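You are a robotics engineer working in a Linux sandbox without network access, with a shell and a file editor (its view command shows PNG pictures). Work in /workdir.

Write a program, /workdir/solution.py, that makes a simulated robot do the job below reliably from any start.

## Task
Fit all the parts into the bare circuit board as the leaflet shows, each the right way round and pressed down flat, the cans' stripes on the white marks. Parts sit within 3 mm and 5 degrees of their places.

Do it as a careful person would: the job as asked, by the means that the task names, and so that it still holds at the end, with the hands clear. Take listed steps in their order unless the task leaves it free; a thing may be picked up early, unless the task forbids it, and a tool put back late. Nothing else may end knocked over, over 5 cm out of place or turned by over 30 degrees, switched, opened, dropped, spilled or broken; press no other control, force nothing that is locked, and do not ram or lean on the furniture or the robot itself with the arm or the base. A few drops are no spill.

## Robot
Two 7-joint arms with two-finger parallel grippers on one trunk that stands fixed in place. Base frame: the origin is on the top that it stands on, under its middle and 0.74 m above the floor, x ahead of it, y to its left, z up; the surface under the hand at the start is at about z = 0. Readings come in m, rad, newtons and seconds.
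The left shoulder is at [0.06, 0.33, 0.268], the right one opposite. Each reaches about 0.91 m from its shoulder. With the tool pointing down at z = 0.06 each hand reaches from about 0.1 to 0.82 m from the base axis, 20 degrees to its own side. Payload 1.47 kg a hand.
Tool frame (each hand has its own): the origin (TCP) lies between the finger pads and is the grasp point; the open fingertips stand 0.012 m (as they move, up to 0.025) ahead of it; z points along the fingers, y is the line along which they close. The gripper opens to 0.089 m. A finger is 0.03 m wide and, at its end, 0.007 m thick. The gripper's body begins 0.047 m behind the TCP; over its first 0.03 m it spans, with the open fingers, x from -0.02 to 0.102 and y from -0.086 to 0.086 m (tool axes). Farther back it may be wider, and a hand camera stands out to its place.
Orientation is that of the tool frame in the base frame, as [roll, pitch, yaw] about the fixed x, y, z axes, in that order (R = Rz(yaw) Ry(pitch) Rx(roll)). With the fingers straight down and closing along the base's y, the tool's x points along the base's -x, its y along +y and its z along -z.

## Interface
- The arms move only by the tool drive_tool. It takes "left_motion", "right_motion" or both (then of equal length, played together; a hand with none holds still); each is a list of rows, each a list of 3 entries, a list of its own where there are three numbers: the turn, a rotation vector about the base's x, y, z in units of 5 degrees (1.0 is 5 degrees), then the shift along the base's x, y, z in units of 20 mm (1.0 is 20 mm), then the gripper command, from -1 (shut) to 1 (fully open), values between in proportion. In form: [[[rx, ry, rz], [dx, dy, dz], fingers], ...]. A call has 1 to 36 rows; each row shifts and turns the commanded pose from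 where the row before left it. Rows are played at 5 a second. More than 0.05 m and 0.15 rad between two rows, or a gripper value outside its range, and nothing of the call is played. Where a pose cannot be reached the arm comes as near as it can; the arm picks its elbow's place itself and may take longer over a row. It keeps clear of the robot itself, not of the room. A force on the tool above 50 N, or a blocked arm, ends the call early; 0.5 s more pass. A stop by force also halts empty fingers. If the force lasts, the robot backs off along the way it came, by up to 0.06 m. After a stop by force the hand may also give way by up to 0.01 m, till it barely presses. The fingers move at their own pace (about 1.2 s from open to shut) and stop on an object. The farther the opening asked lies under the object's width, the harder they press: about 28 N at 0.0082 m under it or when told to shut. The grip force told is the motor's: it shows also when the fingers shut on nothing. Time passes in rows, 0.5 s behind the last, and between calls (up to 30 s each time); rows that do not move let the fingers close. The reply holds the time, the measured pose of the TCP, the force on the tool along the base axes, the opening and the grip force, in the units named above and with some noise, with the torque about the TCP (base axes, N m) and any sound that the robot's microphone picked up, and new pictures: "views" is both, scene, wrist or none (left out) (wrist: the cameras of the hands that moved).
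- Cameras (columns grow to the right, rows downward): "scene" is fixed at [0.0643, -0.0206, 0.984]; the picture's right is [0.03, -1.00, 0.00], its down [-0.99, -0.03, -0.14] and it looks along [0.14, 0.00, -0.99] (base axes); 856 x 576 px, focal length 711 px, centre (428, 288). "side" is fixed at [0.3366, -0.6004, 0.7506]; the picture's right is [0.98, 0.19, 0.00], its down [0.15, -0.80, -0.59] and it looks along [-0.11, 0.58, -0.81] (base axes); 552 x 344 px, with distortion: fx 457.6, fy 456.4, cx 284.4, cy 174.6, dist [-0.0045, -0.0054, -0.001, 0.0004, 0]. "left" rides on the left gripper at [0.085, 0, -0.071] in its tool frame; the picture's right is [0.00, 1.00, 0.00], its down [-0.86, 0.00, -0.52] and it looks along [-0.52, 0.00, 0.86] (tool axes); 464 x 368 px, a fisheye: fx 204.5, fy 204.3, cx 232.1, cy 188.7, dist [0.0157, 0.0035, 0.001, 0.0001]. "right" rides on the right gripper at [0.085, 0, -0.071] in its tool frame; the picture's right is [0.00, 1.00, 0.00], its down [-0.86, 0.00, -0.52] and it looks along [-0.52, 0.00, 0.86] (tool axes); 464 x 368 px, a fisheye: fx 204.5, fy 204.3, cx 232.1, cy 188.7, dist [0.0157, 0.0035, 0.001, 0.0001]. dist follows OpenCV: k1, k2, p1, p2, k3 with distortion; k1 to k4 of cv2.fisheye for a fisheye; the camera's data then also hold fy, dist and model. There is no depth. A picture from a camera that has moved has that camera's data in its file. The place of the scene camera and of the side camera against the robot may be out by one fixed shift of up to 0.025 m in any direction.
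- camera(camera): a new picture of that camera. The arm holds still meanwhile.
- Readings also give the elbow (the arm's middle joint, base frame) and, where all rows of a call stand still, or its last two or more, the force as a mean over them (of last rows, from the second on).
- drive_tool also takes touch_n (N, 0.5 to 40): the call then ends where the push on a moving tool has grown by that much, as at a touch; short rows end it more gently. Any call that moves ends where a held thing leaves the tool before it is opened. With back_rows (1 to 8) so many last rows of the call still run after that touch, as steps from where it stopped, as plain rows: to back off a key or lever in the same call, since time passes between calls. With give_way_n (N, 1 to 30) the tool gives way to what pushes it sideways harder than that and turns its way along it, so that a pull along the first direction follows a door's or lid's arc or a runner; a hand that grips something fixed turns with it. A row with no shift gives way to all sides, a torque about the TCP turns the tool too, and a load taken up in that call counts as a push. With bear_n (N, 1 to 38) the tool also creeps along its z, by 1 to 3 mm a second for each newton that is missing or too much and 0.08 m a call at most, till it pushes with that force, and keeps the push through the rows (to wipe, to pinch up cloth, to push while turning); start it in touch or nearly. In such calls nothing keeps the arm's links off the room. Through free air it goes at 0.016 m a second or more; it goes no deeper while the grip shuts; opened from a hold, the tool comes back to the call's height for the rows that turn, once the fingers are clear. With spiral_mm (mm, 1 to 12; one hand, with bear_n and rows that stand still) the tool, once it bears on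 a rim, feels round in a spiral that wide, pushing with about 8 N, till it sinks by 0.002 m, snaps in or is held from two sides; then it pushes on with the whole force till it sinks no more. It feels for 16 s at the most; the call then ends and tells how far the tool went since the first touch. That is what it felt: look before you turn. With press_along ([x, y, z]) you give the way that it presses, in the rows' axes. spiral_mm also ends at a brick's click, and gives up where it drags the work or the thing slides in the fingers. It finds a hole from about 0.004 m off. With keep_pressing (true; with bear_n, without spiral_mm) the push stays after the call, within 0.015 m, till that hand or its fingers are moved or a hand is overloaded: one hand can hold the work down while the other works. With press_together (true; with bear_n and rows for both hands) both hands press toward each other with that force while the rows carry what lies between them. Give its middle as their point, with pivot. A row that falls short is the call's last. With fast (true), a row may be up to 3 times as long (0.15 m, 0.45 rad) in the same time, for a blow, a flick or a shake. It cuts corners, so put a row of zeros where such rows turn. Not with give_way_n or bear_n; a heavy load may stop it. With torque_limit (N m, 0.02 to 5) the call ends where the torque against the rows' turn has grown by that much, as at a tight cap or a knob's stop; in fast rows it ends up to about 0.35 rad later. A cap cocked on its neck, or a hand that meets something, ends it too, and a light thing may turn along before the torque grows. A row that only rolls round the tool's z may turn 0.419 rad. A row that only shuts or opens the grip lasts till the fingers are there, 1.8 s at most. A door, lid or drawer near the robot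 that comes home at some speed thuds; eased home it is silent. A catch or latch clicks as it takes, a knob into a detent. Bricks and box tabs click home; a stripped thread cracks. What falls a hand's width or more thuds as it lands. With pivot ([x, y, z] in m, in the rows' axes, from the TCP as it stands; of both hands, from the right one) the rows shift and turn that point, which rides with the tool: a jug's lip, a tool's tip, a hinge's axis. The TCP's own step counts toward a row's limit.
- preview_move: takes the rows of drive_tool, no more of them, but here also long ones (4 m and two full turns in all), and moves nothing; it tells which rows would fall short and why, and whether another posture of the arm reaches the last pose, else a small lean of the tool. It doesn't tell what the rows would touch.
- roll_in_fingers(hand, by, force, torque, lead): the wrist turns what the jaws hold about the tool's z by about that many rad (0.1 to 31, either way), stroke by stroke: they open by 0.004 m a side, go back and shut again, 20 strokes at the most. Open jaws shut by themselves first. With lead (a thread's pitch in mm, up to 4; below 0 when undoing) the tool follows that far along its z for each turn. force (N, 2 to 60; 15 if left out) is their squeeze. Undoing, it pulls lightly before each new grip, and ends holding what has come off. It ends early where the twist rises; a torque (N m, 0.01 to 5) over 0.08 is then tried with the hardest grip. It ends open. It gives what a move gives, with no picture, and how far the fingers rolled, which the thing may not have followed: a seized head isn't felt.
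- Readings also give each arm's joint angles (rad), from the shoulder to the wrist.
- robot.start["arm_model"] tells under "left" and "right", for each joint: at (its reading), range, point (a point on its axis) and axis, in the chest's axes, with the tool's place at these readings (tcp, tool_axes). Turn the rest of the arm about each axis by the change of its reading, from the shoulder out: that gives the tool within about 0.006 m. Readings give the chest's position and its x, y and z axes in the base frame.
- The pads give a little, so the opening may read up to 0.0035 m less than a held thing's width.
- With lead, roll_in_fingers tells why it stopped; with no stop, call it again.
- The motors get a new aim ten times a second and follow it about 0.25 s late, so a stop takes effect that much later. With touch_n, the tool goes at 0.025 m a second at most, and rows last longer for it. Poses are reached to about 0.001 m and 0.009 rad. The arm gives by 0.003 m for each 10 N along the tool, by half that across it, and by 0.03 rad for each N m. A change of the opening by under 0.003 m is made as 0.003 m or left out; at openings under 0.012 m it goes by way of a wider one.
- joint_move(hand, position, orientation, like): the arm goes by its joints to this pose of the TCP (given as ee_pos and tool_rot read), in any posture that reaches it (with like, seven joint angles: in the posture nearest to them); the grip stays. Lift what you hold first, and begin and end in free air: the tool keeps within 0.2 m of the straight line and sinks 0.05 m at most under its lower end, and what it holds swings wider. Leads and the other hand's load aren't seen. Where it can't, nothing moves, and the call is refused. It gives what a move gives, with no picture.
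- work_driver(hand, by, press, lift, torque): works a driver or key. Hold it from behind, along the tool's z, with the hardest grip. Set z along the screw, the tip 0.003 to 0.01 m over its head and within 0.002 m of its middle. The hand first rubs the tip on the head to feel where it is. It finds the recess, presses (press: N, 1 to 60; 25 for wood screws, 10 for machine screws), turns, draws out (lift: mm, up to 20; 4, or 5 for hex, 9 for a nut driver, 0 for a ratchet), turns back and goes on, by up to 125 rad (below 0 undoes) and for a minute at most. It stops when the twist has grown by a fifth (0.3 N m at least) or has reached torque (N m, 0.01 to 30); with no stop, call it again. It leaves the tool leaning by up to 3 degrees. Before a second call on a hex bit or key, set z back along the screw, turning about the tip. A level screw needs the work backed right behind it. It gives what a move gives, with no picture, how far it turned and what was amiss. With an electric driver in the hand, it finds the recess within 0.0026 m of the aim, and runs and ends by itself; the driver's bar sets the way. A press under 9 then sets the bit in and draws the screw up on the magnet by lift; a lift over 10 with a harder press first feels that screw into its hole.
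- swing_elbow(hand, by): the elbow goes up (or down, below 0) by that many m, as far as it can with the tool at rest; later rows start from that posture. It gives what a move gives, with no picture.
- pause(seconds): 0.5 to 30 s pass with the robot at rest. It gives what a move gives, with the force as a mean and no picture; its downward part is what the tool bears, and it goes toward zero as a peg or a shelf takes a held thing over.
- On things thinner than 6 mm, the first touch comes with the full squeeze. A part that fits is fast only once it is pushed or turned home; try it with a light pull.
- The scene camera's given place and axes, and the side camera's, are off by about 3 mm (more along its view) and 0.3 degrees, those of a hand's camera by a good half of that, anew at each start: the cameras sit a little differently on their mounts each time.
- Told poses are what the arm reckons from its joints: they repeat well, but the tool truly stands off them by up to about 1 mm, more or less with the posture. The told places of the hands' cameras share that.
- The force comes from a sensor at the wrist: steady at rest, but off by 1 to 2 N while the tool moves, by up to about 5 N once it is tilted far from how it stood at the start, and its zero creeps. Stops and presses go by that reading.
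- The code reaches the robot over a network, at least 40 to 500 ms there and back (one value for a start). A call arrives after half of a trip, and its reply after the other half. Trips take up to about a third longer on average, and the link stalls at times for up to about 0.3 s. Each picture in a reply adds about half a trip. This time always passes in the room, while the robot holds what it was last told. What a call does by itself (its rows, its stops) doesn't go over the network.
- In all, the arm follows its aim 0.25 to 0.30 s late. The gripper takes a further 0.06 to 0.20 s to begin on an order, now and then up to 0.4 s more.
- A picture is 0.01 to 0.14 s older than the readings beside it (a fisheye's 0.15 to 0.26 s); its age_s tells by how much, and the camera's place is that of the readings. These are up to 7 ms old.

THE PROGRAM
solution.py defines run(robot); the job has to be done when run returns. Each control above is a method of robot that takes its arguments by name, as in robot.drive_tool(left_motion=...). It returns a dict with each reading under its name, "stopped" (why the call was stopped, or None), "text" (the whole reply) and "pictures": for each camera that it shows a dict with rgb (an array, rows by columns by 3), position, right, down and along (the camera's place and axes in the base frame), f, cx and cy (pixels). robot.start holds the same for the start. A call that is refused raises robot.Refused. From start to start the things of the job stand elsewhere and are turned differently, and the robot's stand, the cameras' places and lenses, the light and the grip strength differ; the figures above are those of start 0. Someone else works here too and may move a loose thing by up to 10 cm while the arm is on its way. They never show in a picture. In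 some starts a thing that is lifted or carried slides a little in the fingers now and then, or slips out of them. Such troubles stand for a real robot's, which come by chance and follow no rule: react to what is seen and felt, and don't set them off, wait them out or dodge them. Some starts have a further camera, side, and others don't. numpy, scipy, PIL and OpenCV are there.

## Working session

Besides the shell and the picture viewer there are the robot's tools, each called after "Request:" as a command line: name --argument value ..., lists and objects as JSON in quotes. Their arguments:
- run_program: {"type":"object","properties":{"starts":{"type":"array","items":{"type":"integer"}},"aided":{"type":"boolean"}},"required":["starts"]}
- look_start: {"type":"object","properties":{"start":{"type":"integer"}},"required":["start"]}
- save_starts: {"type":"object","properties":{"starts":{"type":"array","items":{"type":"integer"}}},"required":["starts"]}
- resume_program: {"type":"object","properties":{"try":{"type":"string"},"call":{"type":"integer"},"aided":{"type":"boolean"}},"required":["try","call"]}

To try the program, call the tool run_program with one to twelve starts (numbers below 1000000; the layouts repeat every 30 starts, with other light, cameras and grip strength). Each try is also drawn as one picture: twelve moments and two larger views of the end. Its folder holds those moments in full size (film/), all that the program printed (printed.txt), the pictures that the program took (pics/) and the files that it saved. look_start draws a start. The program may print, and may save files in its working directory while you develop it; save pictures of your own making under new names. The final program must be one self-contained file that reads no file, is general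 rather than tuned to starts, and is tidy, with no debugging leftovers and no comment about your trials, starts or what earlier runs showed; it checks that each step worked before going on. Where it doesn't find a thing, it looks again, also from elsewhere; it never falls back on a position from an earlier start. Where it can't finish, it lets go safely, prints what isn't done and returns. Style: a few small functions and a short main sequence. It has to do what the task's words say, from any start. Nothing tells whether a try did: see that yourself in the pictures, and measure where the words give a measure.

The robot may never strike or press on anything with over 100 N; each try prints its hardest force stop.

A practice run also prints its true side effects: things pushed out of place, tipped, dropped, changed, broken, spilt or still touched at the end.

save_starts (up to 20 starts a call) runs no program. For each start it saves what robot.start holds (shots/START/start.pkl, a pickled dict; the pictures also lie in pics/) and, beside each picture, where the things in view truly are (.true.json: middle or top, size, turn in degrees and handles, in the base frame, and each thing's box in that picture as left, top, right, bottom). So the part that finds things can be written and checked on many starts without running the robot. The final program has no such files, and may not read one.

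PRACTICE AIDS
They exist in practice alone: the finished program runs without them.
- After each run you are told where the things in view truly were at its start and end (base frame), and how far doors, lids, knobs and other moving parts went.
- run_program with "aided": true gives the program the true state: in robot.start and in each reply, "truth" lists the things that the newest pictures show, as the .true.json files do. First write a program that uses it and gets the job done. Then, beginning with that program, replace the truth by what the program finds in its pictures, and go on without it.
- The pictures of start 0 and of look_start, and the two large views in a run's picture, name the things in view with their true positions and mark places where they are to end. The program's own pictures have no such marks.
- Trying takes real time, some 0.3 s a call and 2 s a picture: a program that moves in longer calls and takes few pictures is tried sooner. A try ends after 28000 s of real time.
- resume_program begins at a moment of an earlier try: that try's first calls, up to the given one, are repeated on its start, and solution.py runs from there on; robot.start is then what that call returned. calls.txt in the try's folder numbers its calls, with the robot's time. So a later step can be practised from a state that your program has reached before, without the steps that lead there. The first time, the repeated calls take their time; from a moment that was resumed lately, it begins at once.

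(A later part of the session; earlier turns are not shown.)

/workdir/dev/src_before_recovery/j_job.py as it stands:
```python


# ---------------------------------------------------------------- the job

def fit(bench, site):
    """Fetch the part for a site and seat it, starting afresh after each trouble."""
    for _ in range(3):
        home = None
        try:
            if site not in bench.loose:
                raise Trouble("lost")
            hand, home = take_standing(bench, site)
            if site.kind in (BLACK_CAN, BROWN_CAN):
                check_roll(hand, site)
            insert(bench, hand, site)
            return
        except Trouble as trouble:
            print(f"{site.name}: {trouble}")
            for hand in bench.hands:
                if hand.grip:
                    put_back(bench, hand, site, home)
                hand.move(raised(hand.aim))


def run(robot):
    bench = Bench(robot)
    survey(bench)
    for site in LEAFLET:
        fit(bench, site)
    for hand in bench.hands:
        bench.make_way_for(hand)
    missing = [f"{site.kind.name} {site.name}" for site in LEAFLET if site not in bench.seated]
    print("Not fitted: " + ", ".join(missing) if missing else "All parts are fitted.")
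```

```bash
cd /workdir && cat src/f_bench.py src/g_grip.py
```

```text
# ---------------------------------------------------------------- the bench

LOOKOUTS = [(0.27, 0.20, 0), (0.33, 0.31, 10), (0.26, 0.33, 50), (0.32, 0.14, 0)]  # x, y and yaw of the left hand
STROKE = 4.5 * MM  # how much wider than a part the fingers open in a tight place


class Bench:
    """The two hands and what they know: the mats, the parts that stand in them by the site each is meant for,
    the holes that each stood in, and the seated parts."""

    def __init__(self, robot):
        self.hands = [Hand(robot, "right", -1), Hand(robot, "left", 1)]
        self.mats, self.loose, self.homes, self.seated, self.clear_to = [], {}, {}, [], 0

    def other(self, hand):
        return self.hands[hand is self.hands[0]]

    def make_way_for(self, hand):
        self.other(hand).park()

    def parts(self, hand):
        return ([(site.kind.hull, frame) for site, frame in self.loose.items()]
                + [(site.kind.hull, hand.board @ seat(site)) for site in self.seated])

    def ground(self, hand):
        return [(box(None, 2000, 2000, (-30, 0)), pose())] + self.mats + [(solid, hand.board) for solid in HOLDER]

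    def leaflet(self, hand):
        """The room where the leaflet leans: behind the mats, the board and every place where a part has lain."""
        edge = max(carried(frame, solid.corners)[:, 0].max() for solid, frame in self.ground(hand)[1:])
        return box(None, (0, 300), 1000, (-100, 320)), pose(max(edge + 0.03, self.clear_to) * X, turn(Y, 30))

    def obstacles(self, hand):
        return [*self.parts(hand), *self.ground(hand), self.leaflet(hand)]

    def known(self, hand):
        """What stands out of the ground and could be taken for a part that is sought."""
        return self.parts(hand) + [(solid, hand.board) for solid in HOLDER[1:]]


def calibrate(hand):
    """Find the board, then fit its pose and the camera's mount to views of it from many sides."""
    for x, y in ((0.30, 0), (0.30, 0.1), (0.30, -0.1), (0.24, 0)):
        hand.travel(pointing_down([x, y, 0.15]))
        views = [hand.look()]
        board = find_board(views[0], hand.mount)
        if board is not None:
            break
    else:
        raise Trouble("the board was not found")
    for x, y, yaw, pitch in ((0.035, 0, 0, 25), (0.035, 0, 0, -20), (0.02, 0.07, 0, 0), (0.02, -0.07, 0, 0),
                             (0.01, 0, 90, 0), (0, 0, 180, 0)):
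        hand.move(pointing_down(board[:3, 3] + [x, y, 0.075], yaw * hand.side, pitch))
        views.append(hand.look())
    hand.board, hand.mount, count = fit_board(views, board, hand.mount, (6 * MM, 3 * MM, 1 * MM), 1)
    if count < 50:
        raise Trouble("the board's pads did not show well enough")


def look_round(bench, hand, lookouts):
    bench.make_way_for(hand)
    hand.asked, views = WIDEST, []
    for x, y, yaw in lookouts:
        tool = pointing_down([x, y * hand.side, HUB[2]], yaw * hand.side)
        if hand.can_reach(tool):
            with contextlib.suppress(Astray):
                hand.travel(tool)
            views.append(hand.look())
    return views


def take_stock(bench, sites, views):
    """Find the mats, and the parts for some sites that stand in them, the larger ones first."""
    bench.mats, bench.loose = find_mats(views) or bench.mats, {}
    for site in sorted(sites, key=lambda site: -site.kind.size.prod()):
        frame = find_standing(site.kind, views, bench.mats, bench.hands[1].board) if bench.mats else None
        if frame is not None:
            bench.loose[site] = frame
            views = [view.without([(site.kind.hull, frame)]) for view in views]


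def survey(bench):
    """Calibrate both hands and find the parts."""
    views = []
    for hand in bench.hands:
        bench.make_way_for(hand)
        hand.asked = WIDEST
        calibrate(hand)
        views += look_round(bench, hand, LOOKOUTS)
    take_stock(bench, LEAFLET, views)


# ---------------------------------------------------------------- gripping

Option = namedtuple("Option", "cost hand grip tools")


def grip_at(kind, place, axes):
    """The grip with the fingertips at a place on a part and the tool's axes so, centred on what the pads meet."""
    tips = pose(place, axes)
    solids = [carried(inverse(tips), solid.corners) for solid in kind.whole]
    met = [y for corners in solids for y in corners[:, 1]
           if (corners.min(0) < [13 * MM, 1, -0.5 * MM]).all() and corners[:, 0].max() > -13 * MM] or [0]
    width = max(met) - min(met)
    return Grip(kind, inverse(tips @ pose([0, min(met) + width / 2, -fingertip(width)])), width)


def upright_grips(kind, tip):
    """The four grips from a part's top, each with a cost; the best closes on its sides and sees its front,
    which matters most on a part that can roll."""
    return [(cost * (1 + 5 * kind.rolls), grip_at(kind, tip * Z, turn(Z, angle) @ DOWN))
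            for cost, angle in ((0, 90), (0.05, 270), (0.15, 0), (0.15, 180))]


def clearance(tool, width, obstacles, stroke=STROKE):
    """The least gap between the obstacles and a hand that closes on a part of some width, or opens from it."""
    points = []
    for solid in [*fingers(width, stroke), box(None, (-20, 110), 172, (-100, -47)), box(None, (-50, 110), 172, (-200, -100))]:
        low, high = solid.corners.min(0), solid.corners.max(0)
        step = max(2.5 * MM, (high - low).min() / 8)
        ticks = [np.linspace(*ends, int((ends[1] - ends[0]) / step) + 2) for ends in zip(low, high)]
        points.append(np.stack(np.meshgrid(*ticks), -1).reshape(-1, 3))
    near = [thing for thing in obstacles if gaps(carried(tool, [0, 0, 0]), [thing]) < 0.2]
    return gaps(carried(tool, np.vstack(points)), near).min()


def tightness(gap):
    """The cost of a gap between a hand and other things; an overlap costs most."""
    return 0.05 * max(1.5 - gap / MM, 0) + 0.5 * max(-gap / MM, 0)


def grip_options(bench, hands, grips, places):
    """Each hand with each grip, priced for holding the part at all of some places, each a pose as a hand sees it."""
    options = []
    for hand in hands:
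        obstacles = bench.obstacles(hand)
        for cost, grip in grips:
            tools = [place(hand) @ inverse(grip.held) for place in places]
            if grip.width > 3 * MM and max(tool[2, 2] for tool in tools) < -0.45:
                cost += max(map(hand.strain, tools)) + 0.01 * (hand.aim[2, 3] > 0.25)
                cost += sum(tightness(clearance(tool, grip.width, obstacles)) for tool in tools)
                options.append(Option(cost, hand, grip, tools))
    return options


def choose(bench, options):
    """The cheapest of some options that its hand can reach."""
    for option in sorted(options, key=lambda option: option.cost)[:24]:
        if option.cost < 4:
            bench.make_way_for(option.hand)
            if all(map(option.hand.can_reach, option.tools)):
                return option
    raise Trouble("no grip is in reach")


def hovering(tool):
    return backed(tool, max(0.09 - tool[2, 3], 0.03) / -tool[2, 2])


def pick_up(bench, hand, frame, grip):
    tool = frame @ inverse(grip.held)
    roomy = clearance(tool, grip.width, bench.obstacles(hand), 3 * STROKE) > 0
    hand.open(grip.width + STROKE * (1 + 2 * roomy))
    hand.travel(hovering(tool))
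    hand.close_on(frame, grip)
    hand.move(backed(hand.aim, 12 * MM), pace=6 * MM)


def let_go(hand):
    hand.open(min(max(hand.opening, 0) + STROKE, WIDEST))
    hand.move(backed(hand.aim, 0.02), pace=10 * MM)
    hand.move(raised(hand.aim))


def take_standing(bench, site):
    """Look closely at a part in its mat and pick it up; the hand that holds it is returned."""
    kind, seen = site.kind, bench.loose.pop(site)
    places = [lambda hand: seen, lambda hand: hand.board @ seat(site)]
    _, hand, grip, tools = choose(bench, grip_options(bench, bench.hands, upright_grips(kind, kind.tip), places))
    hand.asked = WIDEST
    hand.travel(hovering(tools[0]))
    frame = confirm_standing(kind, seen, hand.look().without(bench.parts(hand)), hand.board)
    if frame is None or degrees_between(seen, frame) > 30:
        take_stock(bench, list(bench.loose), [view for hand in bench.hands for view in look_round(bench, hand, LOOKOUTS)])
        raise Trouble("the part does not stand as it did")
    bench.homes[site] = frame
    pick_up(bench, hand, frame, grip)
    return hand
```

```bash
cd /workdir && cat src/h_insert.py src/j_job.py
```

```text
# ---------------------------------------------------------------- inserting

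def press(hand, goal, unloaded, hardest, deepest):
    """Push down toward a pose in short steps that lean against the arm's give, until the part snaps home,
    the force passes a limit or the tool gets too deep."""
    inward = unit(SHOULDERS[hand.side] - goal[:2, 3])
    while not hand.snapped and hand.aim[2, 3] > goal[2, 3] - 0.04:
        force, miss = hand.force - unloaded, (goal - hand.tool)[:3, 3]
        if force[2] > hardest or miss[2] > deepest:
            return
        if force[2] > 2:
            step = np.r_[(0.12 * force[:2] + 0.46 * inward) * MM, -2.3 * MM, 0.7 * turn_between(hand.tool, goal)]
        else:
            step = np.r_[0.6 * miss[:2], -2.3 * MM, 0, 0, 0]
        if hand.drive([nudged(hand.aim, step)])["stopped"]:
            return


def caught(hand, unloaded):
    """Whether the held part's pins are in holes: a part that only stands on them slides aside when nudged."""
    start = hand.tool
    light = pose(np.r_[start[:2, 3], hand.aim[2, 3] + 0.3 * MM * max((hand.force - unloaded)[2] - 2, 0)], hand.aim[:3, :3])
    hand.drive([light, light, light @ pose(5 * MM * Y)])
    moved = abs((inverse(start) @ hand.tool)[1, 3])
    hand.drive([light])
    return moved < 1.3 * MM


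def approach(hand, goal):
    """Bring the held part down until its pins are a little over their holes, even if it has slid in the fingers.
    The force on the free hand is returned."""
    hand.travel(pose(0.03 * Z) @ goal)
    unloaded = hand.force
    if hand.drive([pose(14 * MM * Z) @ goal], pace=3 * MM, touch_n=5)["stopped"]:
        hand.drive([pose(7 * MM * Z) @ hand.tool])
    return unloaded


def deepest(hand):
    """How far under its goal the hand may get, as the part slides in it, before the fingertips land."""
    return np.clip(carried(inverse(hand.grip.held), fingertip(hand.grip.width) * Z)[2] - 2.5 * MM, 0, 3 * MM)


def catches(hand, aims):
    """Try the held part's pins in their holes, each time where those are likeliest after all misses so far.
    Each aim is a pose of the tool and its odds. Whenever the pins catch, the pose and the free force are yielded."""
    shifts = level_grid(0, 4 * MM, 0.25 * MM)
    odds = np.multiply.outer([weight for _, weight in aims], (1 + ((shifts / MM) ** 2).sum(-1) / 2) ** -2.5)
    for attempt in range(25 + 5 * len(aims)):
        number, *cell = np.unravel_index(gaussian_filter(odds, (0, 2, 2)).argmax(), odds.shape)
        goal = pose(shifts[tuple(cell)]) @ aims[number][0]
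        if attempt == 0 or degrees_between(hand.aim, goal) > 60:
            unloaded = approach(hand, goal)
        else:
            hand.move(pose((hand.aim - goal)[2, 3] * Z) @ goal)
        hand.snapped = False
        press(hand, goal, unloaded, 6, deepest(hand))
        tried = (hand.tool - aims[number][0])[:3, 3]
        if hand.snapped or caught(hand, unloaded):
            yield goal, unloaded
            odds[number] *= 0.1
        odds[number] *= 1 - 0.8 * np.exp(-(np.linalg.norm((shifts - tried)[..., :2], axis=-1) / (0.8 * MM)) ** 4)
        hand.drive([pose(7 * MM * Z) @ hand.tool], pace=5 * MM)
        if tried[2] < 0.3 * PIN and attempt > 1:
            raise Trouble("no pins were felt under the part")
    raise Trouble("the pins did not find their holes")


def aims_at(bench, hand, place, turns):
    """The tool's poses that put the held part at a place, turned by each of some angles, with the odds of each;
    only those with room for the fingers."""
    tools = {angle: place @ pose(axes=turn(Z, angle)) @ inverse(hand.grip.held) for angle in turns}
    return [(tool, turns[angle]) for angle, tool in tools.items()
            if clearance(tool, hand.grip.width, bench.obstacles(hand), 0) > -0.5 * MM
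            and (angle != 180 or hand.can_reach(tool))]


def push_home(hand, site):
    """Press on the top of a part whose pins are in their holes, with the shut fingers."""
    top = hand.board @ seat(site) @ pose(site.kind.high[2] * Z)
    goal = backed(pose(top[:3, 3], hand.aim[:3, :3]), fingertip(0))
    hand.open(0)
    hand.travel(backed(goal, 2 * PIN))
    press(hand, goal, hand.force, 41, 4 * MM)
    height = hand.tool[2, 3] - goal[2, 3]
    hand.move(raised(hand.aim))
    if not hand.snapped and abs(height) > 1.2 * MM:
        raise Trouble("the part did not go home")


def put_back(bench, hand, site):
    """Stand the held can in its holes in the mat again, to be gripped anew."""
    aims = site in bench.homes and aims_at(bench, hand, bench.homes[site], {0: 1, -8: 0.1, 8: 0.1})
    if aims:
        next(catches(hand, aims))
        bench.loose[site] = bench.homes[site]
        let_go(hand)


def check_roll(hand, site):
    """Over the site, see by its stripe how far a can has rolled in the fingers; False if the stripe can't show."""
    if site.kind not in STRIPED or hand.grip.held[0, 1] > -0.9:
        return False
    hand.travel(pose(0.03 * Z) @ hand.board @ seat(site) @ inverse(hand.grip.held))
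    view = hand.look()
    frame = roll_of_can(site.kind, hand.tool @ hand.grip.held, view)
    roll = np.degrees(turn_between(hand.grip.held, inverse(hand.tool) @ frame)[2])
    hand.grip = hand.grip._replace(held=pose(axes=turn(Z, roll)) @ hand.grip.held)
    return True


def likely_turns(hand, site, fallen):
    """The angles by which the held part may be turned from what is thought, with their odds."""
    if check_roll(hand, site):
        return {0: 1, -8: 0.05, 8: 0.05}
    if site.kind is BUZZER and fallen:
        return {angle: 1 / (1 + abs(angle) / 12) for angle in range(-84, 96, 12)}
    if site.kind.rolls:
        return {0: 1, -12: 0.08, 12: 0.08, -24: 0.06, 24: 0.06}
    return {0: 1, 180: 0.5} if fallen and site.kind in KEYED else {0: 1}


def insert(bench, hand, site, fallen):
    """Seat the held part and let go of it."""
    turns = likely_turns(hand, site, fallen)
    aims = aims_at(bench, hand, hand.board @ seat(site), turns)
    if not any(odds == 1 for _, odds in aims):
        put_back(bench, hand, site)
        raise Trouble("the fingers have no room with the part as it sits in them")
    for goal, unloaded in catches(hand, aims):
        sunk = max(hand.tool[2, 3] - 0.8 * MM, goal[2, 3] + 3 * MM)
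        press(hand, goal, unloaded, 21, deepest(hand))
        wrong_way_round = site.kind in KEYED and hand.tool[2, 3] > sunk
        if not wrong_way_round:
            press(hand, goal, unloaded, 41, deepest(hand))
        if hand.snapped or (hand.tool[2, 3] < sunk and caught(hand, unloaded)):
            break
    hand.drive([hand.tool], pace=4 * MM)
    let_go(hand)
    if not hand.snapped:
        push_home(hand, site)


# ---------------------------------------------------------------- the job

def free_hands(bench):
    """Draw both hands back, and lay down a part that one of them still holds."""
    for hand in bench.hands:
        if not hand.grip and hand.tool[2, 3] < HUB[2] - 0.01:
            hand.drive([raised(hand.aim)])
    for hand in bench.hands:
        if hand.grip:
            lay_down(bench, hand)


def clear_away(bench):
    """Let go safely of what is still held, and park both hands."""
    for hand in sorted(bench.hands, key=lambda hand: bool(hand.grip)):
        if hand.grip:
            hand.drive([pose(-hand.aim[2, 3] * Z) @ hand.aim], pace=3 * MM, touch_n=5)
            let_go(hand)
        hand.park()


def fit(bench, site):
    """Fetch a site's part from its mat, or from wherever it has got to, and seat it."""
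    if site in bench.loose:
        insert(bench, take_standing(bench, site), site, fallen=False)
    else:
        hand, frame = search(bench, site)
        place = hand.board @ seat(site)
        if np.linalg.norm((frame - place)[:3, 3]) > 1.5 * MM or degrees_between(frame, place) > 8:
            insert(bench, take_lying(bench, site, hand, frame), site, fallen=True)
    bench.seated.append(site)


def persist(bench, title, tries, step, *arguments):
    """Do a step, afresh after each trouble, and tell whether it was done."""
    for attempt in range(tries):
        try:
            free_hands(bench)
            if attempt % 3 == 2:
                clear_away(bench)
            step(bench, *arguments)
            return True
        except (Trouble, bench.hands[0].robot.Refused) as trouble:
            print(f"{title}: {trouble}")
    return False


def run(robot):
    bench = Bench(robot)
    if persist(bench, "survey", 3, survey):
        for site in LEAFLET:
            persist(bench, f"{site.kind.name} {site.name}", 10, fit, site)
    persist(bench, "clearing away", 2, clear_away)
    missing = [f"{site.kind.name} {site.name}" for site in LEAFLET if site not in bench.seated]
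    print("Not fitted: " + ", ".join(missing) if missing else "All parts are fitted.")
```

```bash
cd /workdir && cat src/b_view.py src/c_board.py
```

```text
# ---------------------------------------------------------------- pictures

def blur(image, sigma):
    return cv2.GaussianBlur(image.astype(np.float32), (0, 0), sigma)


def colour_bins(rgb):
    return (np.log1p(np.clip(rgb, 0, 255) / 12) * 15.4).astype(int) @ [48 * 48, 48, 1]


def colour_density(colours):
    counts = np.bincount(colour_bins(colours).ravel(), minlength=48 ** 3).reshape(48, 48, 48)
    return gaussian_filter((counts / counts.sum()).astype(np.float32), 1.0).ravel()


def material_density(material, ground):
    """The colours that a material takes on in light and shade, with gloss, and blurred into its ground."""
    lit = np.geomspace(0.3, 1.5, 24)[:, None] * MATERIALS[material]
    cast_on = [lit * tint for tint in (1, (1.05, 1, 0.95), (0.95, 1, 1.05), (ground / ground.mean()) ** 0.6)]
    return colour_density(np.array([(colours + gloss) * (1 - mix) + mix * ground
                                    for colours in cast_on for gloss in (-4, 5) for mix in (0, 0.02, 0.1, 0.2)]))


def told_pose(picture):
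    axes = Rotation.from_matrix(np.column_stack([picture["right"], picture["down"], picture["along"]]))
    return pose(picture["position"], axes.as_matrix())


class View:
    """A picture of a fisheye hand camera, taken with the tool at a pose; mount is the camera's pose on the tool."""

    def __init__(self, picture, tool, mount):
        self.rgb, self.dist = picture["rgb"].astype(np.float32), np.r_[1, picture["dist"]][::-1]
        self.focus, self.centre = np.array([picture["f"], picture["fy"]]), np.array([picture["cx"], picture["cy"]])
        self.tool = tool
        self.remount(mount)
        self.open = np.zeros(self.rgb.shape[:2], np.uint8)
        above_gripper = self.open[1:int(0.85 * len(self.open))]
        cv2.circle(above_gripper, self.centre.astype(int), int(0.47 * self.rgb.shape[1]), 1, -1)

    def remount(self, mount):
        frame = self.tool @ mount
        self.place, self.axes = frame[:3, 3], frame[:3, :3]
        return self

    def pixels(self, points):
        local = (points - self.place) @ self.axes
        aside = np.hypot(local[..., :1], local[..., 1:2]) + 1e-12
        angle = np.arctan2(aside, local[..., 2:])
        return self.centre + self.focus * local[..., :2] * angle * np.polyval(self.dist, angle ** 2) / aside

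    def cells(self, points):
        columns, rows = np.moveaxis(self.pixels(points).round().astype(int), -1, 0)
        return rows.clip(0, self.open.shape[0] - 1), columns.clip(0, self.open.shape[1] - 1)

    def sample(self, points):
        """The colours seen at a grid of points."""
        return cv2.remap(self.rgb, self.pixels(points).astype(np.float32), None, cv2.INTER_CUBIC)

    def covers(self, points):
        return self.open[self.cells(points)] > 0

    def without(self, things):
        """This view with known things, each a convex solid and its pose, masked out."""
        view = copy.copy(self)
        view.open = self.open.copy()
        for solid, frame in things:
            outline = cv2.convexHull(self.pixels(carried(frame, solid.corners)).round().astype(np.int32))
            cv2.fillConvexPoly(view.open, outline, 0)
        return view

    def past(self, ground, spot):
        """This view with the ground masked out where an edge of it stands between the camera and a spot."""
        view = self.without([])
        points = facing_grid(spot, unit(spot - self.place), 45 * MM, 0.3 * MM)[0].reshape(-1, 3)
        for solid, frame in ground:
            spot_out, eye_out = carried(inverse(frame), [spot, self.place]) @ solid.normals.T - solid.offsets
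            if eye_out[spot_out.argmax()] < 0:
                view.open[self.cells(points[cast([solid], frame, self.place, points - self.place)[0] >= 0])] = 0
        return view

    def against(self, kind, ground):
        """This view with its evidence: per material of a part and pixel, how much likelier the colour is on it
        than on the ground that some pixels show. A last layer is empty."""
        ground = np.vstack([self.rgb[ground][self.open[ground] > 0][::3], [90, 90, 90]])
        own = [material_density(material, np.median(ground, 0) + 1) for material in kind.materials]
        rival = colour_density(np.multiply.outer([1, 0.8, 0.6], ground)) + 0.05 * sum(own) + 1e-4
        bins, view = colour_bins(self.rgb), copy.copy(self)
        layers = [np.log(np.minimum(0.15 + (density + 5e-5) / rival, 7))[bins] * self.open for density in own]
        view.evidence = np.array(layers + [0 * layers[0]])
        return view

    def weighed(self, kind, spot):
        """This view with its evidence for a part at a spot, against the ground around it."""
        inner = 1.3 * self.focus[0] * kind.radius / np.linalg.norm(spot - self.place)
        away = np.hypot(*(np.indices(self.open.shape).T - self.pixels(spot)[::-1]).T)
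        return self.against(kind, (away > inner) & (away < inner + 30))


def agreement(kind, frames, views):
    """For each pose of a part: how well the views show its materials there, in about square millimetres."""
    points, materials, area = kind.looks
    axes, places = frames[:, :3, :3], frames[:, :3, 3]
    total = 0
    for view in views:
        eyes = np.einsum("nji,nj->ni", axes, view.place - places) - kind.middle
        sight = (eyes @ SIGHTS.T).argmax(1)
        rows, columns = view.cells(points[sight] @ axes.transpose(0, 2, 1) + places[:, None])
        total += view.evidence[materials[sight], rows, columns].sum(1)
    return total * area / len(views)


def drawing(kind, frame, view, points):
    """The picture at a grid of points, the same with each face of a part evenly shaded, the faces, and their depths."""
    seen, shown = view.sample(points), view.covers(points)
    rays = unit(points - view.place)
    face, depth = (layer.reshape(shown.shape) for layer in cast(kind.body, frame, view.place, rays))
    drawn = np.zeros_like(seen)
    for number in np.unique(face):
        mask = (face == number) & shown
        shade = blur(seen * mask[..., None], 4) / (blur(mask, 4)[..., None] + 1e-6)
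        drawn += blur(face == number, 1.5)[..., None] * shade
    return seen, drawn, face, depth


def likeness(kind, frames, views):
    """For some poses of a part at one spot: how well its colours show there, and the same less what a drawing of
    it leaves unexplained; both per area of the part."""
    middle = carried(frames[0], kind.middle)
    materials = np.array([kind.materials.index(solid.material) for solid in kind.body] + [-1])
    colours, errors, area = np.zeros((3, len(frames)))
    for view in views:
        points, _ = facing_grid(middle, unit(middle - view.place), kind.radius + 6 * MM, 0.5 * MM)
        shown, cells = view.covers(points), view.cells(points)
        for number, frame in enumerate(frames):
            seen, drawn, face, _ = drawing(kind, frame, view, points)
            colours[number] += view.evidence[(materials[face // 6], *cells)].sum()
            errors[number] += np.log1p(((seen - drawn) ** 2).mean(-1) / 40)[shown].sum()
            area[number] += (face >= 0).sum()
    return colours / area, (colours - 2 * errors) / area.mean()


def pin_marks(kind, frame, views, floor):
    """How well the views show thin lines where a part's pins would be seen above a floor; negative if they don't."""
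    total = 0
    for view, pin in itertools.product(views, kind.pins):
        line = carried(frame, pin - np.outer(np.linspace(0.25, 0.9, 5) * PIN, Z))
        rays = line - view.place
        shown = (cast(kind.body, frame, view.place, rays)[1] > 1) & view.covers(line) & (line[:, 2] > floor)
        if shown.any():
            across = unit(np.cross(frame[:3, 2], rays[0]))
            flank = round(2.5 + abs(across @ frame[:3, 0]) * kind.pin_width / MM)
            offsets = np.outer(np.arange(-flank - 2, flank + 3) * 0.5 * MM, across)
            profile = view.sample(line[shown, None] + offsets).mean(0)
            middle = profile[flank:-flank]
            ridge = ((middle - profile[:5]) * (middle - profile[-5:])).mean(-1).max()
            total += shown.mean() * (np.log1p(max(ridge, 0) / 20) - 0.7)
    return total / len(views) / len(kind.pins)


def edge_equations(kind, frame, view):
    """Normal equations for the step of a part's pose that lays its drawn edges on the picture's."""
    step, middle = 0.35 * MM, carried(frame, kind.middle)
    ahead = unit(middle - view.place)
    points, axes = facing_grid(middle, ahead, kind.radius + 3 * MM, step)
    seen, drawn, face, depth = drawing(kind, frame, view, points)
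    depth = cv2.erode(np.minimum(depth, 9), np.ones((5, 5)))
    edges = blur(cv2.Laplacian(face.astype(np.float32), -1) != 0, 1) > 0.05
    use = edges & (depth < 9) & (blur(view.covers(points), 1.5) > 0.98)
    slope = np.stack(np.gradient(drawn, step, axis=(1, 0)), -1)[use] @ axes
    ray, error = unit(points[use] - view.place)[:, None], (drawn - seen)[use]
    slope -= (slope * ray).sum(-1, keepdims=True) / (ray @ ahead)[..., None] * ahead
    arm = view.place + ray * depth[use][:, None, None] - middle
    weight = 1 / np.sqrt(150 + (error ** 2).mean(-1, keepdims=True)) / 5
    rows = (np.concatenate([slope, np.cross(arm, slope)], -1) * weight[..., None]).reshape(-1, 6)
    return rows.T @ rows, rows.T @ (error * weight).ravel()


def in_units(spread):
    """A pose's doubt, given along (mm) and about (degrees) the base axes, in metres and radians."""
    return np.array(spread) * np.repeat([MM, np.radians(1)], 3)


def refine(kind, frame, views, spread):
    """A part's pose fitted to its edges in the views."""
    prior, total = np.diag(in_units(spread) ** -2), np.zeros(6)
    for _ in range(14):
        matrices, sides = zip(*(edge_equations(kind, frame, view) for view in views))
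        step = 1.3 * np.linalg.solve(sum(matrices) + prior, sum(sides) - prior @ total)
        frame, total = nudged(frame, step, carried(frame, kind.middle)), total + step
        if np.linalg.norm(step[:3]) + np.linalg.norm(step[3:]) * kind.radius < 0.03 * MM:
            break
    return frame


def climb(kind, frames, views, spread, keep):
    """The most agreeing of some poses, each bettered by ever smaller random steps; best first, with their scores."""
    random = np.random.default_rng(0)
    frames = frames[np.argsort(-agreement(kind, frames, views))[:keep]]
    for scale in np.geomspace(1, 0.15, 10):
        steps = scale * in_units(spread) * random.normal(size=(len(frames), 24, 6))
        steps[:, 0] = 0
        axes = Rotation.from_rotvec(steps[..., 3:].reshape(-1, 3)).as_matrix().reshape(-1, 24, 3, 3)
        trials = np.repeat(frames[:, None], 24, 1)
        trials[..., :3, :3] = axes @ trials[..., :3, :3]
        trials[..., :3, 3] += steps[..., :3] + (frames[:, None] - trials)[..., :3, :3] @ kind.middle
        scores = agreement(kind, trials.reshape(-1, 4, 4), views).reshape(-1, 24)
        frames = trials[np.arange(len(frames)), scores.argmax(1)]
    order = np.argsort(-scores.max(1))
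    return frames[order], scores.max(1)[order]


# ---------------------------------------------------------------- the board

def level_grid(middle, radius, step):
    ticks = np.arange(-round(radius / step), round(radius / step) + 1) * step
    return middle + np.dstack(np.meshgrid(ticks, ticks)) @ np.array([X, Y])


def peak(scores):
    """The best score of a map, and its (column, row) from the map's middle, to a part of a cell."""
    row, column = np.unravel_index(scores.argmax(), scores.shape)
    place = np.array([column, row], float)
    for axis, (line, at) in enumerate([(scores[row], column), (scores[:, column], row)]):
        if 0 < at < len(line) - 1:
            before, top, after = line[at - 1:at + 2]
            place[axis] += (before - after) / (2 * (before - 2 * top + after) - 1e-9)
    return scores.max(), place - (np.array(scores.shape[::-1]) - 1) / 2


def seen_pads(view, board, reach):
    """The solder pads that show within reach of where they should be, and their pixels."""
    step = 0.2 * MM
    radius = np.linalg.norm(level_grid(0, 2.4 * MM, step), axis=-1)
    ring = blur((radius > 1 * MM) & (radius < 2.1 * MM), 1.5)
    found, pixels = [], []
    for pad in PADS:
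        patch = carried(board, level_grid(pad, 2.4 * MM + reach, step))
        if view.covers(patch).all():
            score, place = peak(cv2.matchTemplate(view.sample(patch)[..., 0].copy(), ring, cv2.TM_CCOEFF_NORMED))
            if score > 0.6 and np.abs(place).max() * step < reach - step:
                found.append(pad)
                pixels.append(view.pixels(carried(board, pad + np.r_[place * step, 0])))
    return np.reshape(found, (-1, 3)), np.reshape(pixels, (-1, 2))


def fit_board(views, board, mount, reaches, doubt):
    """The board's pose and the camera's mount from the pads in the views, and how many pads agree.

    doubt scales how far the mount may change: 1 to calibrate, near 0 to keep it."""
    spread = doubt * np.repeat([4 * MM, np.radians(0.4)], 3)
    step = np.zeros(12)

    def moved(step):
        return nudged(board, step[:6]), nudged(mount, step[6:])

    def errors(step, seen):
        frame, camera = moved(step)
        misses = [(view.remount(camera).pixels(carried(frame, points)) - pixels).ravel()
                  for view, (points, pixels) in zip(views, seen)]
        level = np.r_[(frame[2, 3] - BOARD_TOP) / MM, frame[:2, 2] / 0.01]
        return np.concatenate([0.3 * step[6:] / spread, 0.3 * level, *misses])

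    for reach in reaches:
        seen = [seen_pads(view.remount(moved(step)[1]), moved(step)[0], reach) for view in views]
        step = least_squares(errors, step, loss="cauchy", f_scale=0.5, x_scale=MM, args=[seen]).x
    return *moved(step), int((np.abs(errors(step, seen)[9:]).reshape(-1, 2).max(1) < 0.6).sum())


def patches(views, height, test):
    """The pose and sides of each level patch at a height whose colour passes a test in all near views."""
    step = 1.5 * MM
    points = level_grid(HUB * [1, 1, 0] + height * Z, 0.54, step)
    shown, failed = np.zeros((2, *points.shape[:2]), bool)
    for view in views:
        near = view.covers(points) & (np.linalg.norm((points - view.place)[..., :2], axis=-1) < 0.22)
        shown |= near
        failed |= near & ~test(*np.moveaxis(view.sample(points), -1, 0))
    mask = (blur(shown & ~failed, 1.5) > 0.4).astype(np.uint8)
    for outline in cv2.findContours(mask, cv2.RETR_EXTERNAL, cv2.CHAIN_APPROX_SIMPLE)[0]:
        centre, sides, angle = cv2.minAreaRect(outline)
        axes = turn(Z, angle + 90 * (sides[0] < sides[1]))
        yield pose(points[0, 0] + np.r_[centre, 0] * step, axes), np.sort(sides)[::-1] * step


def find_board(view, mount):
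    """The bare board's pose, from its green face and its pads; None if it doesn't show."""
    for frame, sides in patches([view], BOARD_TOP, lambda r, g, b: (g > 1.2 * b) & (g > 1.5 * r)):
        if np.abs(sides - BOARD_SIZE).max() < 12 * MM:
            fits = [fit_board([view], frame @ pose(axes=turn(Z, half)), mount, (4 * MM, 2 * MM), 0.01)
                    for half in (0, 180)]
            board, _, count = max(fits, key=lambda fit: fit[2])
            if count >= 10:
                return board
    return None


def find_mats(views):
    return [(box(None, *sides / MM, (-MAT_TOP / MM, 0)), frame)
            for frame, sides in patches(views, MAT_TOP, lambda r, g, b: (r > 1.25 * g) & (b > 0.95 * g))
            if sides.min() > 0.08]
```

```bash
cd /workdir && cat src/d_find.py src/i_fallen.py
```

```text
# ---------------------------------------------------------------- finding parts

def views_of(kind, spot, views):
    """The nearest views that show a spot, weighed for a part there."""
    away = {view: np.linalg.norm(view.place - spot) for view in views if view.covers(spot)}
    near = [view for view in sorted(away, key=away.get)[:4] if away[view] < 1.35 * min(away.values())]
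    return [view.weighed(kind, spot) for view in near]


def likely_spots(kind, views, points, allowed, count):
    """The allowed points of a grid around which the views show most of a kind's materials."""
    total, weights = 0, 1e-9
    for view in views:
        cells = view.cells(points)
        weight = view.open[cells] / np.linalg.norm(points - view.place, axis=-1) ** 4
        evidence = view.against(kind, view.cells(points[allowed])).evidence.max(0)[cells]
        total, weights = total + weight * evidence, weights + weight
    size = kind.radius / np.linalg.norm(points[0, 1] - points[0, 0])
    total = blur(total / weights * allowed, 0.4 * size)
    tops = (total == cv2.dilate(total, np.ones((int(size) * 2 + 1,) * 2))) & (total > 0.1)
    return points[tops][np.argsort(-total[tops])[:count]]


def placings(kind, directions, middle, reach):
    """A part in some directions, with its middle at or near a point."""
    ticks = (-reach, 0, reach)
    return np.array([pose(middle + [x, y, 0] - axes @ kind.middle, axes)
                     for axes in directions for x in ticks for y in ticks])


def all_round(directions):
    return [turn(Z, yaw) @ axes for yaw in range(0, 360, 15) for axes in directions]


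def showing(kind, score):
    """A score as a share of what a part gets that shows clearly."""
    _, materials, area = kind.looks
    return score / (1.9 * area * (materials >= 0).sum(1).mean())


def stand_at(kind, spot, views, board):
    """A part that stands in a mat near a spot: its best pose that faces as the board does and its best of all,
    and how well each shows."""
    middle = np.r_[spot[:2], board[2, 3] - BOARD_TOP + MAT_TOP + kind.middle[2]]
    square = turn(Z, np.degrees(np.arctan2(board[1, 0], board[0, 0])))
    guesses = placings(kind, all_round([square]), middle, 0.25 * kind.radius)
    climbs = [climb(kind, guesses[:9], views, (2, 2, 0, 0, 0, 0), 3), climb(kind, guesses, views, (2, 2, 0, 0, 0, 8), 6)]
    return [frames[0] for frames, _ in climbs], np.array([showing(kind, scores[0]) for _, scores in climbs])


def find_standing(kind, views, mats, board):
    """The rough pose of a part that stands in a mat; None if none shows."""
    points = level_grid(HUB * [1, 1, 0] + (MAT_TOP + 0.7 * kind.size[2]) * Z, 0.54, 3 * MM)
    on_mat = gaps(points * [1, 1, 0] + MAT_TOP * Z, mats) < 5 * MM
    best, found = 0.15, None
    for spot in likely_spots(kind, views, points, on_mat, 4):
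        near = views_of(kind, spot, views)
        if near:
            frames, scores = stand_at(kind, spot, near, board)
            if scores.max() > best:
                best, found = scores.max(), frames[int(scores[1] > scores[0] + 0.15)]
    return found


def confirm_standing(kind, seen, view, board):
    """The exact pose of a part that was seen in a mat, from a close view; None if it isn't there.
    It is taken to face as the board does unless the view shows that it doesn't."""
    middle = carried(seen, kind.middle)
    views, ahead = [view.weighed(kind, middle)], unit((middle - view.place) * [1, 1, 0])
    (square, free), _ = stand_at(kind, middle, views, board)
    steps = max(round(kind.radius / (12 * MM)), 1)
    frames = [refine(kind, free, views, (2, 2, 0.01, 0.01, 0.01, 10))]
    frames += [refine(kind, pose(step * 2.5 * MM * ahead) @ square, views, (2, 2, 0.01, 0.01, 0.01, 0.01))
               for step in range(-steps, steps + 1)]
    colours, scores = likeness(kind, frames, views)
    scores[0] -= 0.2
    best = scores.argmax()
    return frames[best] if colours[best] > 0.1 else None


def roll_of_can(kind, frame, view):
    """The pose of a can in the fingers, which may have rolled and slid down in them."""
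    views = [view.weighed(kind, carried(frame, kind.middle))]
    guesses = [frame @ pose(-slide * MM * Z, turn(Z, roll)) for slide in range(-1, 9) for roll in range(-60, 61, 4)]
    frames, _ = climb(kind, np.array(guesses), views, (0, 0, 1, 0, 0, 3), 4)
    return refine(kind, frames[0], views, (0.3, 0.3, 3, 0.1, 0.1, 10))


def ground_under(points, ground):
    """The height of the ground under some points."""
    tops = [carried(frame, solid.corners)[:, 2].max() for solid, frame in ground]
    return np.max([top * (gaps(points * [1, 1, 0] + (top - 2 * MM) * Z, [thing]) < 0)
                   for top, thing in zip(tops, ground)], axis=0)


def lie_at(kind, middle, views, keep):
    """Poses of a part that lies in any way about a point, the most agreeing first, and their scores."""
    guesses = placings(kind, all_round([righting(up).as_matrix() for up, _ in kind.rests]), middle, 0.25 * kind.radius)
    best = agreement(kind, guesses, views).reshape(-1, 9).argmax(1)
    return climb(kind, guesses[best + 9 * np.arange(len(best))], views, (2, 2, 2, 6, 6, 8), keep)


def find_lying(kind, views, ground, board):
    """The places in front of the robot where a part seems to lie, the likeliest first."""
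    points = level_grid(HUB * [1, 1, 0], 0.54, 3 * MM)
    off_robot = np.min([np.linalg.norm(points[..., :2] - foot, axis=-1) for foot in FEET], axis=0) > 0.075
    in_reach = off_robot & (np.abs(points[..., 0] - HUB[0]) < 0.22)
    on_board = (np.abs(carried(inverse(board), points)[..., :2]) < np.array(BOARD_SIZE) / 2).all(-1)
    height = ground_under(points, ground)
    surface = np.digitize(height, [MAT_TOP / 2, (MAT_TOP + BOARD_TOP) / 2]) + on_board  # bench, mat, holder or board
    points[..., 2], found = height + kind.size.min() / 2, []
    for number in np.unique(surface):
        for spot in likely_spots(kind, views, points, in_reach & (surface == number), 3):
            near = views_of(kind, spot, views)
            if near:
                frames, scores = lie_at(kind, spot, near, 8)
                found.append((showing(kind, scores[0]), *carried(frames[0], kind.middle)))
    return [np.array(middle) for score, *middle in sorted(found, reverse=True) if score > 0.15]


def middle_of(kind, spot, views):
    """The point near a spot at which the views agree in showing a kind's materials."""
    points = np.array([level_grid(spot + rise * MM * Z, 25 * MM, 2.5 * MM) for rise in range(-10, 40, 2)])
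    sigma = 0.4 * views[0].focus[0] * kind.radius / np.linalg.norm(views[0].place - spot)
    total = sum(blur(view.evidence[:-1].max(0), sigma)[view.cells(points)] for view in views)
    return points.reshape(-1, 3)[total.argmax()]


def settled(kind, frame, ground):
    """A part's pose laid flat on the ground, in the nearest of its rests."""
    middle = carried(frame, kind.middle)
    height = middle[2] - ground_under(middle, ground)
    up, rest = max(kind.rests, key=lambda rest: rest[0] @ frame[2, :3] - abs(rest[1] - height))
    return nudged(frame, np.r_[0, 0, rest - height, righting(frame[:3, :3] @ up).as_rotvec()], middle)


def confirm_lying(kind, spot, views, ground):
    """The exact pose of a part that lies near a spot, from close views; None if it isn't there.
    It is taken to lie flat unless the views show that it doesn't. Only its pins tell how a buzzer has rolled."""
    views = [view.past(ground, spot).weighed(kind, spot) for view in views]
    rolls = [pose(axes=turn(Z, angle)) for angle in range(0, 180, 6 if kind is BUZZER else 180)]
    pins = functools.partial(pin_marks, kind, views=views, floor=ground_under(spot, ground))
    telling, distinct = np.s_[:3, 2:3] if kind is BUZZER else np.s_[:3, :3], []
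    for frame in lie_at(kind, middle_of(kind, spot, views), views, 200 if kind is BUZZER else 60)[0]:
        if len(distinct) < 10 and all((frame * other)[telling].sum(0).min() < 0.87 for other in distinct):
            distinct.append(frame)
    frames = [refine(kind, frame, views, (3, 3, 3, 10, 10, 10)) for frame in distinct]
    frames += [refine(kind, settled(kind, frame, ground), views, (3, 3, 0.3, 0.01, 0.01, 10)) for frame in frames]
    frames = [max((frame @ roll for roll in rolls), key=pins) for frame in frames]
    colours, scores = likeness(kind, frames, views)
    scores += [0.5 * pins(frame) + 0.1 * (number >= len(distinct)) for number, frame in enumerate(frames)]
    best = scores.argmax()
    return frames[best] if colours[best] > 0.3 else None


def confirm_held(kind, frame, ahead, views):
    """The exact pose of a part in the other hand, which points ahead; the part may have slid, and a can rolled."""
    views = [view.weighed(kind, carried(frame, kind.middle)) for view in views]
    guesses = [pose(slide * MM * ahead) @ frame @ pose(axes=turn(Z, roll))
               for slide in range(-2, 12, 2) for roll in range(0, 360, 8 if kind in STRIPED else 360)]
    frames, _ = climb(kind, np.array(guesses), views, (1, 1, 1, 1.5, 1.5, 1.5), 6)
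    return refine(kind, frames[0], views, (2, 2, 2, 4, 4, 4))


# ---------------------------------------------------------------- a part that has fallen

MEETING = np.array([0.28, 0, 0.17])  # where one hand gives a part to the other
FINGER_EDGE = 15 * MM
FAR_LOOKOUTS = [(0.30, 0.04, 0), (0.20, 0.04, 90), (0.16, 0.10, 90), (0.36, 0.46, 50), (0.24, 0.53, 90)]


def inspect(bench, kind, spot):
    """Look at a spot from all sides. The hand that looked and the pose of the part that lies there are returned."""
    tools, obstacles = [], bench.obstacles(bench.hands[0])
    for yaw in range(0, 360, 60):
        places = [[spot[0] - back, spot[1], max(0.09, spot[2] + 0.05)] for back in (0, 0.03, 0.06, 0.09)]
        tools += [tool for tool in (pointing_down(place, yaw) for place in places)
                  if clearance(tool, WIDEST, obstacles, 0) > 0][:1]
    for hand in sorted(bench.hands, key=lambda hand: sum(map(hand.strain, tools))):
        bench.make_way_for(hand)
        hand.asked, views = WIDEST, []
        for tool in sorted(tools, key=hand.heading):
            if hand.can_reach(tool):
                with contextlib.suppress(Astray):
                    hand.travel(tool)
                views.append(hand.look().without(bench.known(hand)))
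        if len(views) > 2:
            return hand, confirm_lying(kind, spot, views, bench.ground(hand))
    return None, None


def ever_wider_views(bench):
    """Views in which a part may show: around where a hand was last, and then of the whole bench."""
    hand = min(bench.hands, key=lambda hand: np.linalg.norm(hand.tool[:3, 3] - HUB))
    x, y = np.clip(hand.tool[:2, 3], [0.22, -0.3], [0.3, 0.3])
    yield look_round(bench, hand, [(x, y * hand.side, yaw) for yaw in (0, 90, 180)])
    yield [view for hand in bench.hands for view in look_round(bench, hand, LOOKOUTS + FAR_LOOKOUTS)]


def search(bench, site):
    """Find a site's part wherever it lies. The hand that saw it and the part's pose are returned."""
    any_hand, tried = bench.hands[0], []
    for views in ever_wider_views(bench):
        views = [view.without(bench.known(any_hand)) for view in views]
        spots = [spot for spot in find_lying(site.kind, views, bench.ground(any_hand), any_hand.board)
                 if all(np.linalg.norm((spot - old)[:2]) > 15 * MM for old in tried)]
        for spot in spots[:3]:
            hand, frame = inspect(bench, site.kind, spot)
            if frame is not None:
                bench.clear_to = max(bench.clear_to, carried(frame, site.kind.hull.corners)[:, 0].max() + 5 * MM)
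                return hand, frame
            tried.append(spot)
    raise Trouble("the part was not found")


def closing_axes(kind, frame):
    """The directions in a part's frame along which the fingers can close on its sides."""
    level = np.cross(frame[2, :3], Z)
    axes = [unit(level)] if kind.rolls and np.linalg.norm(level) > 0.3 else [X, Y]
    return axes + [-axis for axis in axes]


def deep_grips(kind, place, across, ahead):
    """Grips in line with a place on a part that close across and point ahead, with costs; the deeper the better."""
    depths, axes = (kind.hull.corners - place) @ ahead, np.column_stack([np.cross(across, ahead), across, ahead])
    for cost, share in ((0, 0.85), (0.15, 0.65), (0.4 + kind.rolls, 0.45)):
        yield cost, grip_at(kind, place + (depths.min() + min(share * np.ptp(depths), 0.035 * share)) * ahead, axes)


def top_grips(kind, frame):
    """Grips with which a part can be inserted."""
    return [(10 * abs(shift) + cost, grip_at(kind, tip * Z + shift * np.cross(across, -Z),
                                             np.column_stack([np.cross(across, -Z), across, -Z])))
            for across in closing_axes(kind, frame) for shift in np.array([0, -5, 5, -10, 10]) * MM
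            for cost, tip in ((0, kind.tip), (0.1, max(kind.tip, 0.5 * kind.size[2])))]


def side_grips(kind, frame):
    """Grips that leave the upper half of a part free for the other hand."""
    grips = []
    for across in closing_axes(kind, frame):
        widths = np.abs((kind.hull.corners - kind.middle) @ across)
        waist = kind.hull.corners[widths > widths.max() - 0.6 * MM, 2].min()
        share = np.clip(waist + 6 * MM * (waist > 0.3 * kind.size[2]), 0.45 * kind.size[2], 0.65 * kind.size[2])
        place = np.r_[kind.middle[:2], share - FINGER_EDGE]
        grips += [(0.3 + cost, grip) for cost, grip in deep_grips(kind, place, across, np.cross(-Z, across))]
    return grips


def any_grips(kind, frame):
    """Grips that only serve to lift a part out of where it lies."""
    grips, down = [], -frame[2, :3]
    for across in [axis for axis in closing_axes(kind, frame) + [Z, -Z] if abs(axis @ down) < 0.8]:
        for lean, shift in itertools.product((0, -25, 25), np.array([0, -7, 7, -13, 13]) * MM):
            ahead = turn(across, lean) @ unit(down - (down @ across) * across)
            grips += [(1 + cost + 20 * abs(shift) + abs(lean) / 250 + 0.3 * abs(across[2]), grip) for cost, grip
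                      in deep_grips(kind, kind.middle + shift * np.cross(across, ahead), across, ahead)]
    return grips


def lay_down(bench, hand):
    """Lay the held part on its side, in the most open place on the mats or the board."""
    bench.make_way_for(hand)
    (kind, held, width), obstacles = hand.grip, bench.obstacles(hand)
    spots = np.vstack([carried(frame, level_grid(0, 45 * MM, 45 * MM)).reshape(-1, 3) for _, frame in bench.mats]
                      + [carried(hand.board, np.outer([-0.04, 0, 0.04], X))])
    crowding = np.maximum(0.07 - gaps(spots + 10 * MM * Z, [*bench.parts(hand), bench.leaflet(hand)]), 0)
    corners = np.vstack([carried(held, solid.corners) for solid in kind.whole]
                        + [solid.corners for solid in fingers(width)])
    options = []
    for number in np.argsort(crowding + 0.05 * np.linalg.norm(spots - HUB, axis=1))[:4]:
        for yaw, pitch in itertools.product(range(0, 360, 90), (0, 30, 60)):
            axes = pointing_down(HUB, yaw, pitch)[:3, :3]
            foot = np.r_[(axes @ carried(held, kind.middle))[:2], (corners @ axes[2]).min()]
            tool = pose(spots[number] - foot, axes)
            cost = 20 * crowding[number] + abs(tool[2, :3] @ held[:3, 2]) + pitch / 300 + hand.strain(tool)
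            cost += tightness(clearance(pose(3 * MM * Z) @ tool, width, obstacles))
            options.append(Option(cost, hand, hand.grip, [tool]))
    tool = choose(bench, options).tools[0]
    hand.travel(pose(0.02 * Z) @ tool)
    hand.drive([pose(-2 * MM * Z) @ tool], pace=2.5 * MM, touch_n=5)
    let_go(hand)


def hand_over(bench, giver, site):
    """Show a part that is held by its sides to the other hand, which takes it by its top and is returned."""
    kind, taker = site.kind, bench.other(giver)
    giver.travel(pose(MEETING, turn(X, -45 * giver.side)) @ pointing_down([0, 0, 0], 270 * giver.side))
    frame = giver.tool @ giver.grip.held
    tip = max(kind.tip, carried(inverse(giver.grip.held), -FINGER_EDGE * X)[2] + 1.5 * MM)
    over = pose(carried(frame, (kind.high[2] + 0.03) * Z), turn(X, -45 * taker.side))
    try:
        taker.asked, views = WIDEST, []
        taker.travel(backed(over @ pose(axes=DOWN), 0.12))
        for yaw in range(0, 360, 90):
            taker.roll_to(over @ pointing_down([0, 0, 0], yaw * taker.side))
            views.append(taker.look())
        frame = confirm_held(kind, frame, giver.tool[:3, 2], views)
        places = [lambda hand: frame, lambda hand: hand.board @ seat(site)]
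        _, _, grip, tools = min(grip_options(bench, [taker], upright_grips(kind, tip), places), key=lambda way: way.cost)
        taker.roll_to(backed(tools[0], kind.high[2] - tip + 20 * MM))
        taker.open(grip.width + 2 * STROKE)
        taker.close_on(frame, grip)
        giver.open(min(giver.opening + 3 * STROKE, WIDEST))
    finally:
        for hand in (taker, giver):
            hand.drive([backed(hand.aim, 0.03)], pace=10 * MM)
        for hand in (taker, giver):
            hand.drive([backed(hand.aim, 0.12)])
    giver.park()
    return taker


def take_lying(bench, site, seer, seen):
    """Pick up a part that lies anyhow; the hand that then holds it by its top is returned."""
    kind = site.kind
    places = [lambda hand: hand.board @ inverse(seer.board) @ seen, lambda hand: hand.board @ seat(site)]
    from_top = grip_options(bench, bench.hands, top_grips(kind, seen), places)
    from_side = grip_options(bench, bench.hands, side_grips(kind, seen), places[:1])
    anyhow = grip_options(bench, bench.hands, any_grips(kind, seen), places[:1])
    best = choose(bench, from_top + from_side + anyhow)
    pick_up(bench, best.hand, places[0](best.hand), best.grip)
    if any(best is option for option in anyhow):
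        raise Trouble("the part has to be laid in the open first")
    return best.hand if any(best is option for option in from_top) else hand_over(bench, best.hand, site)
```

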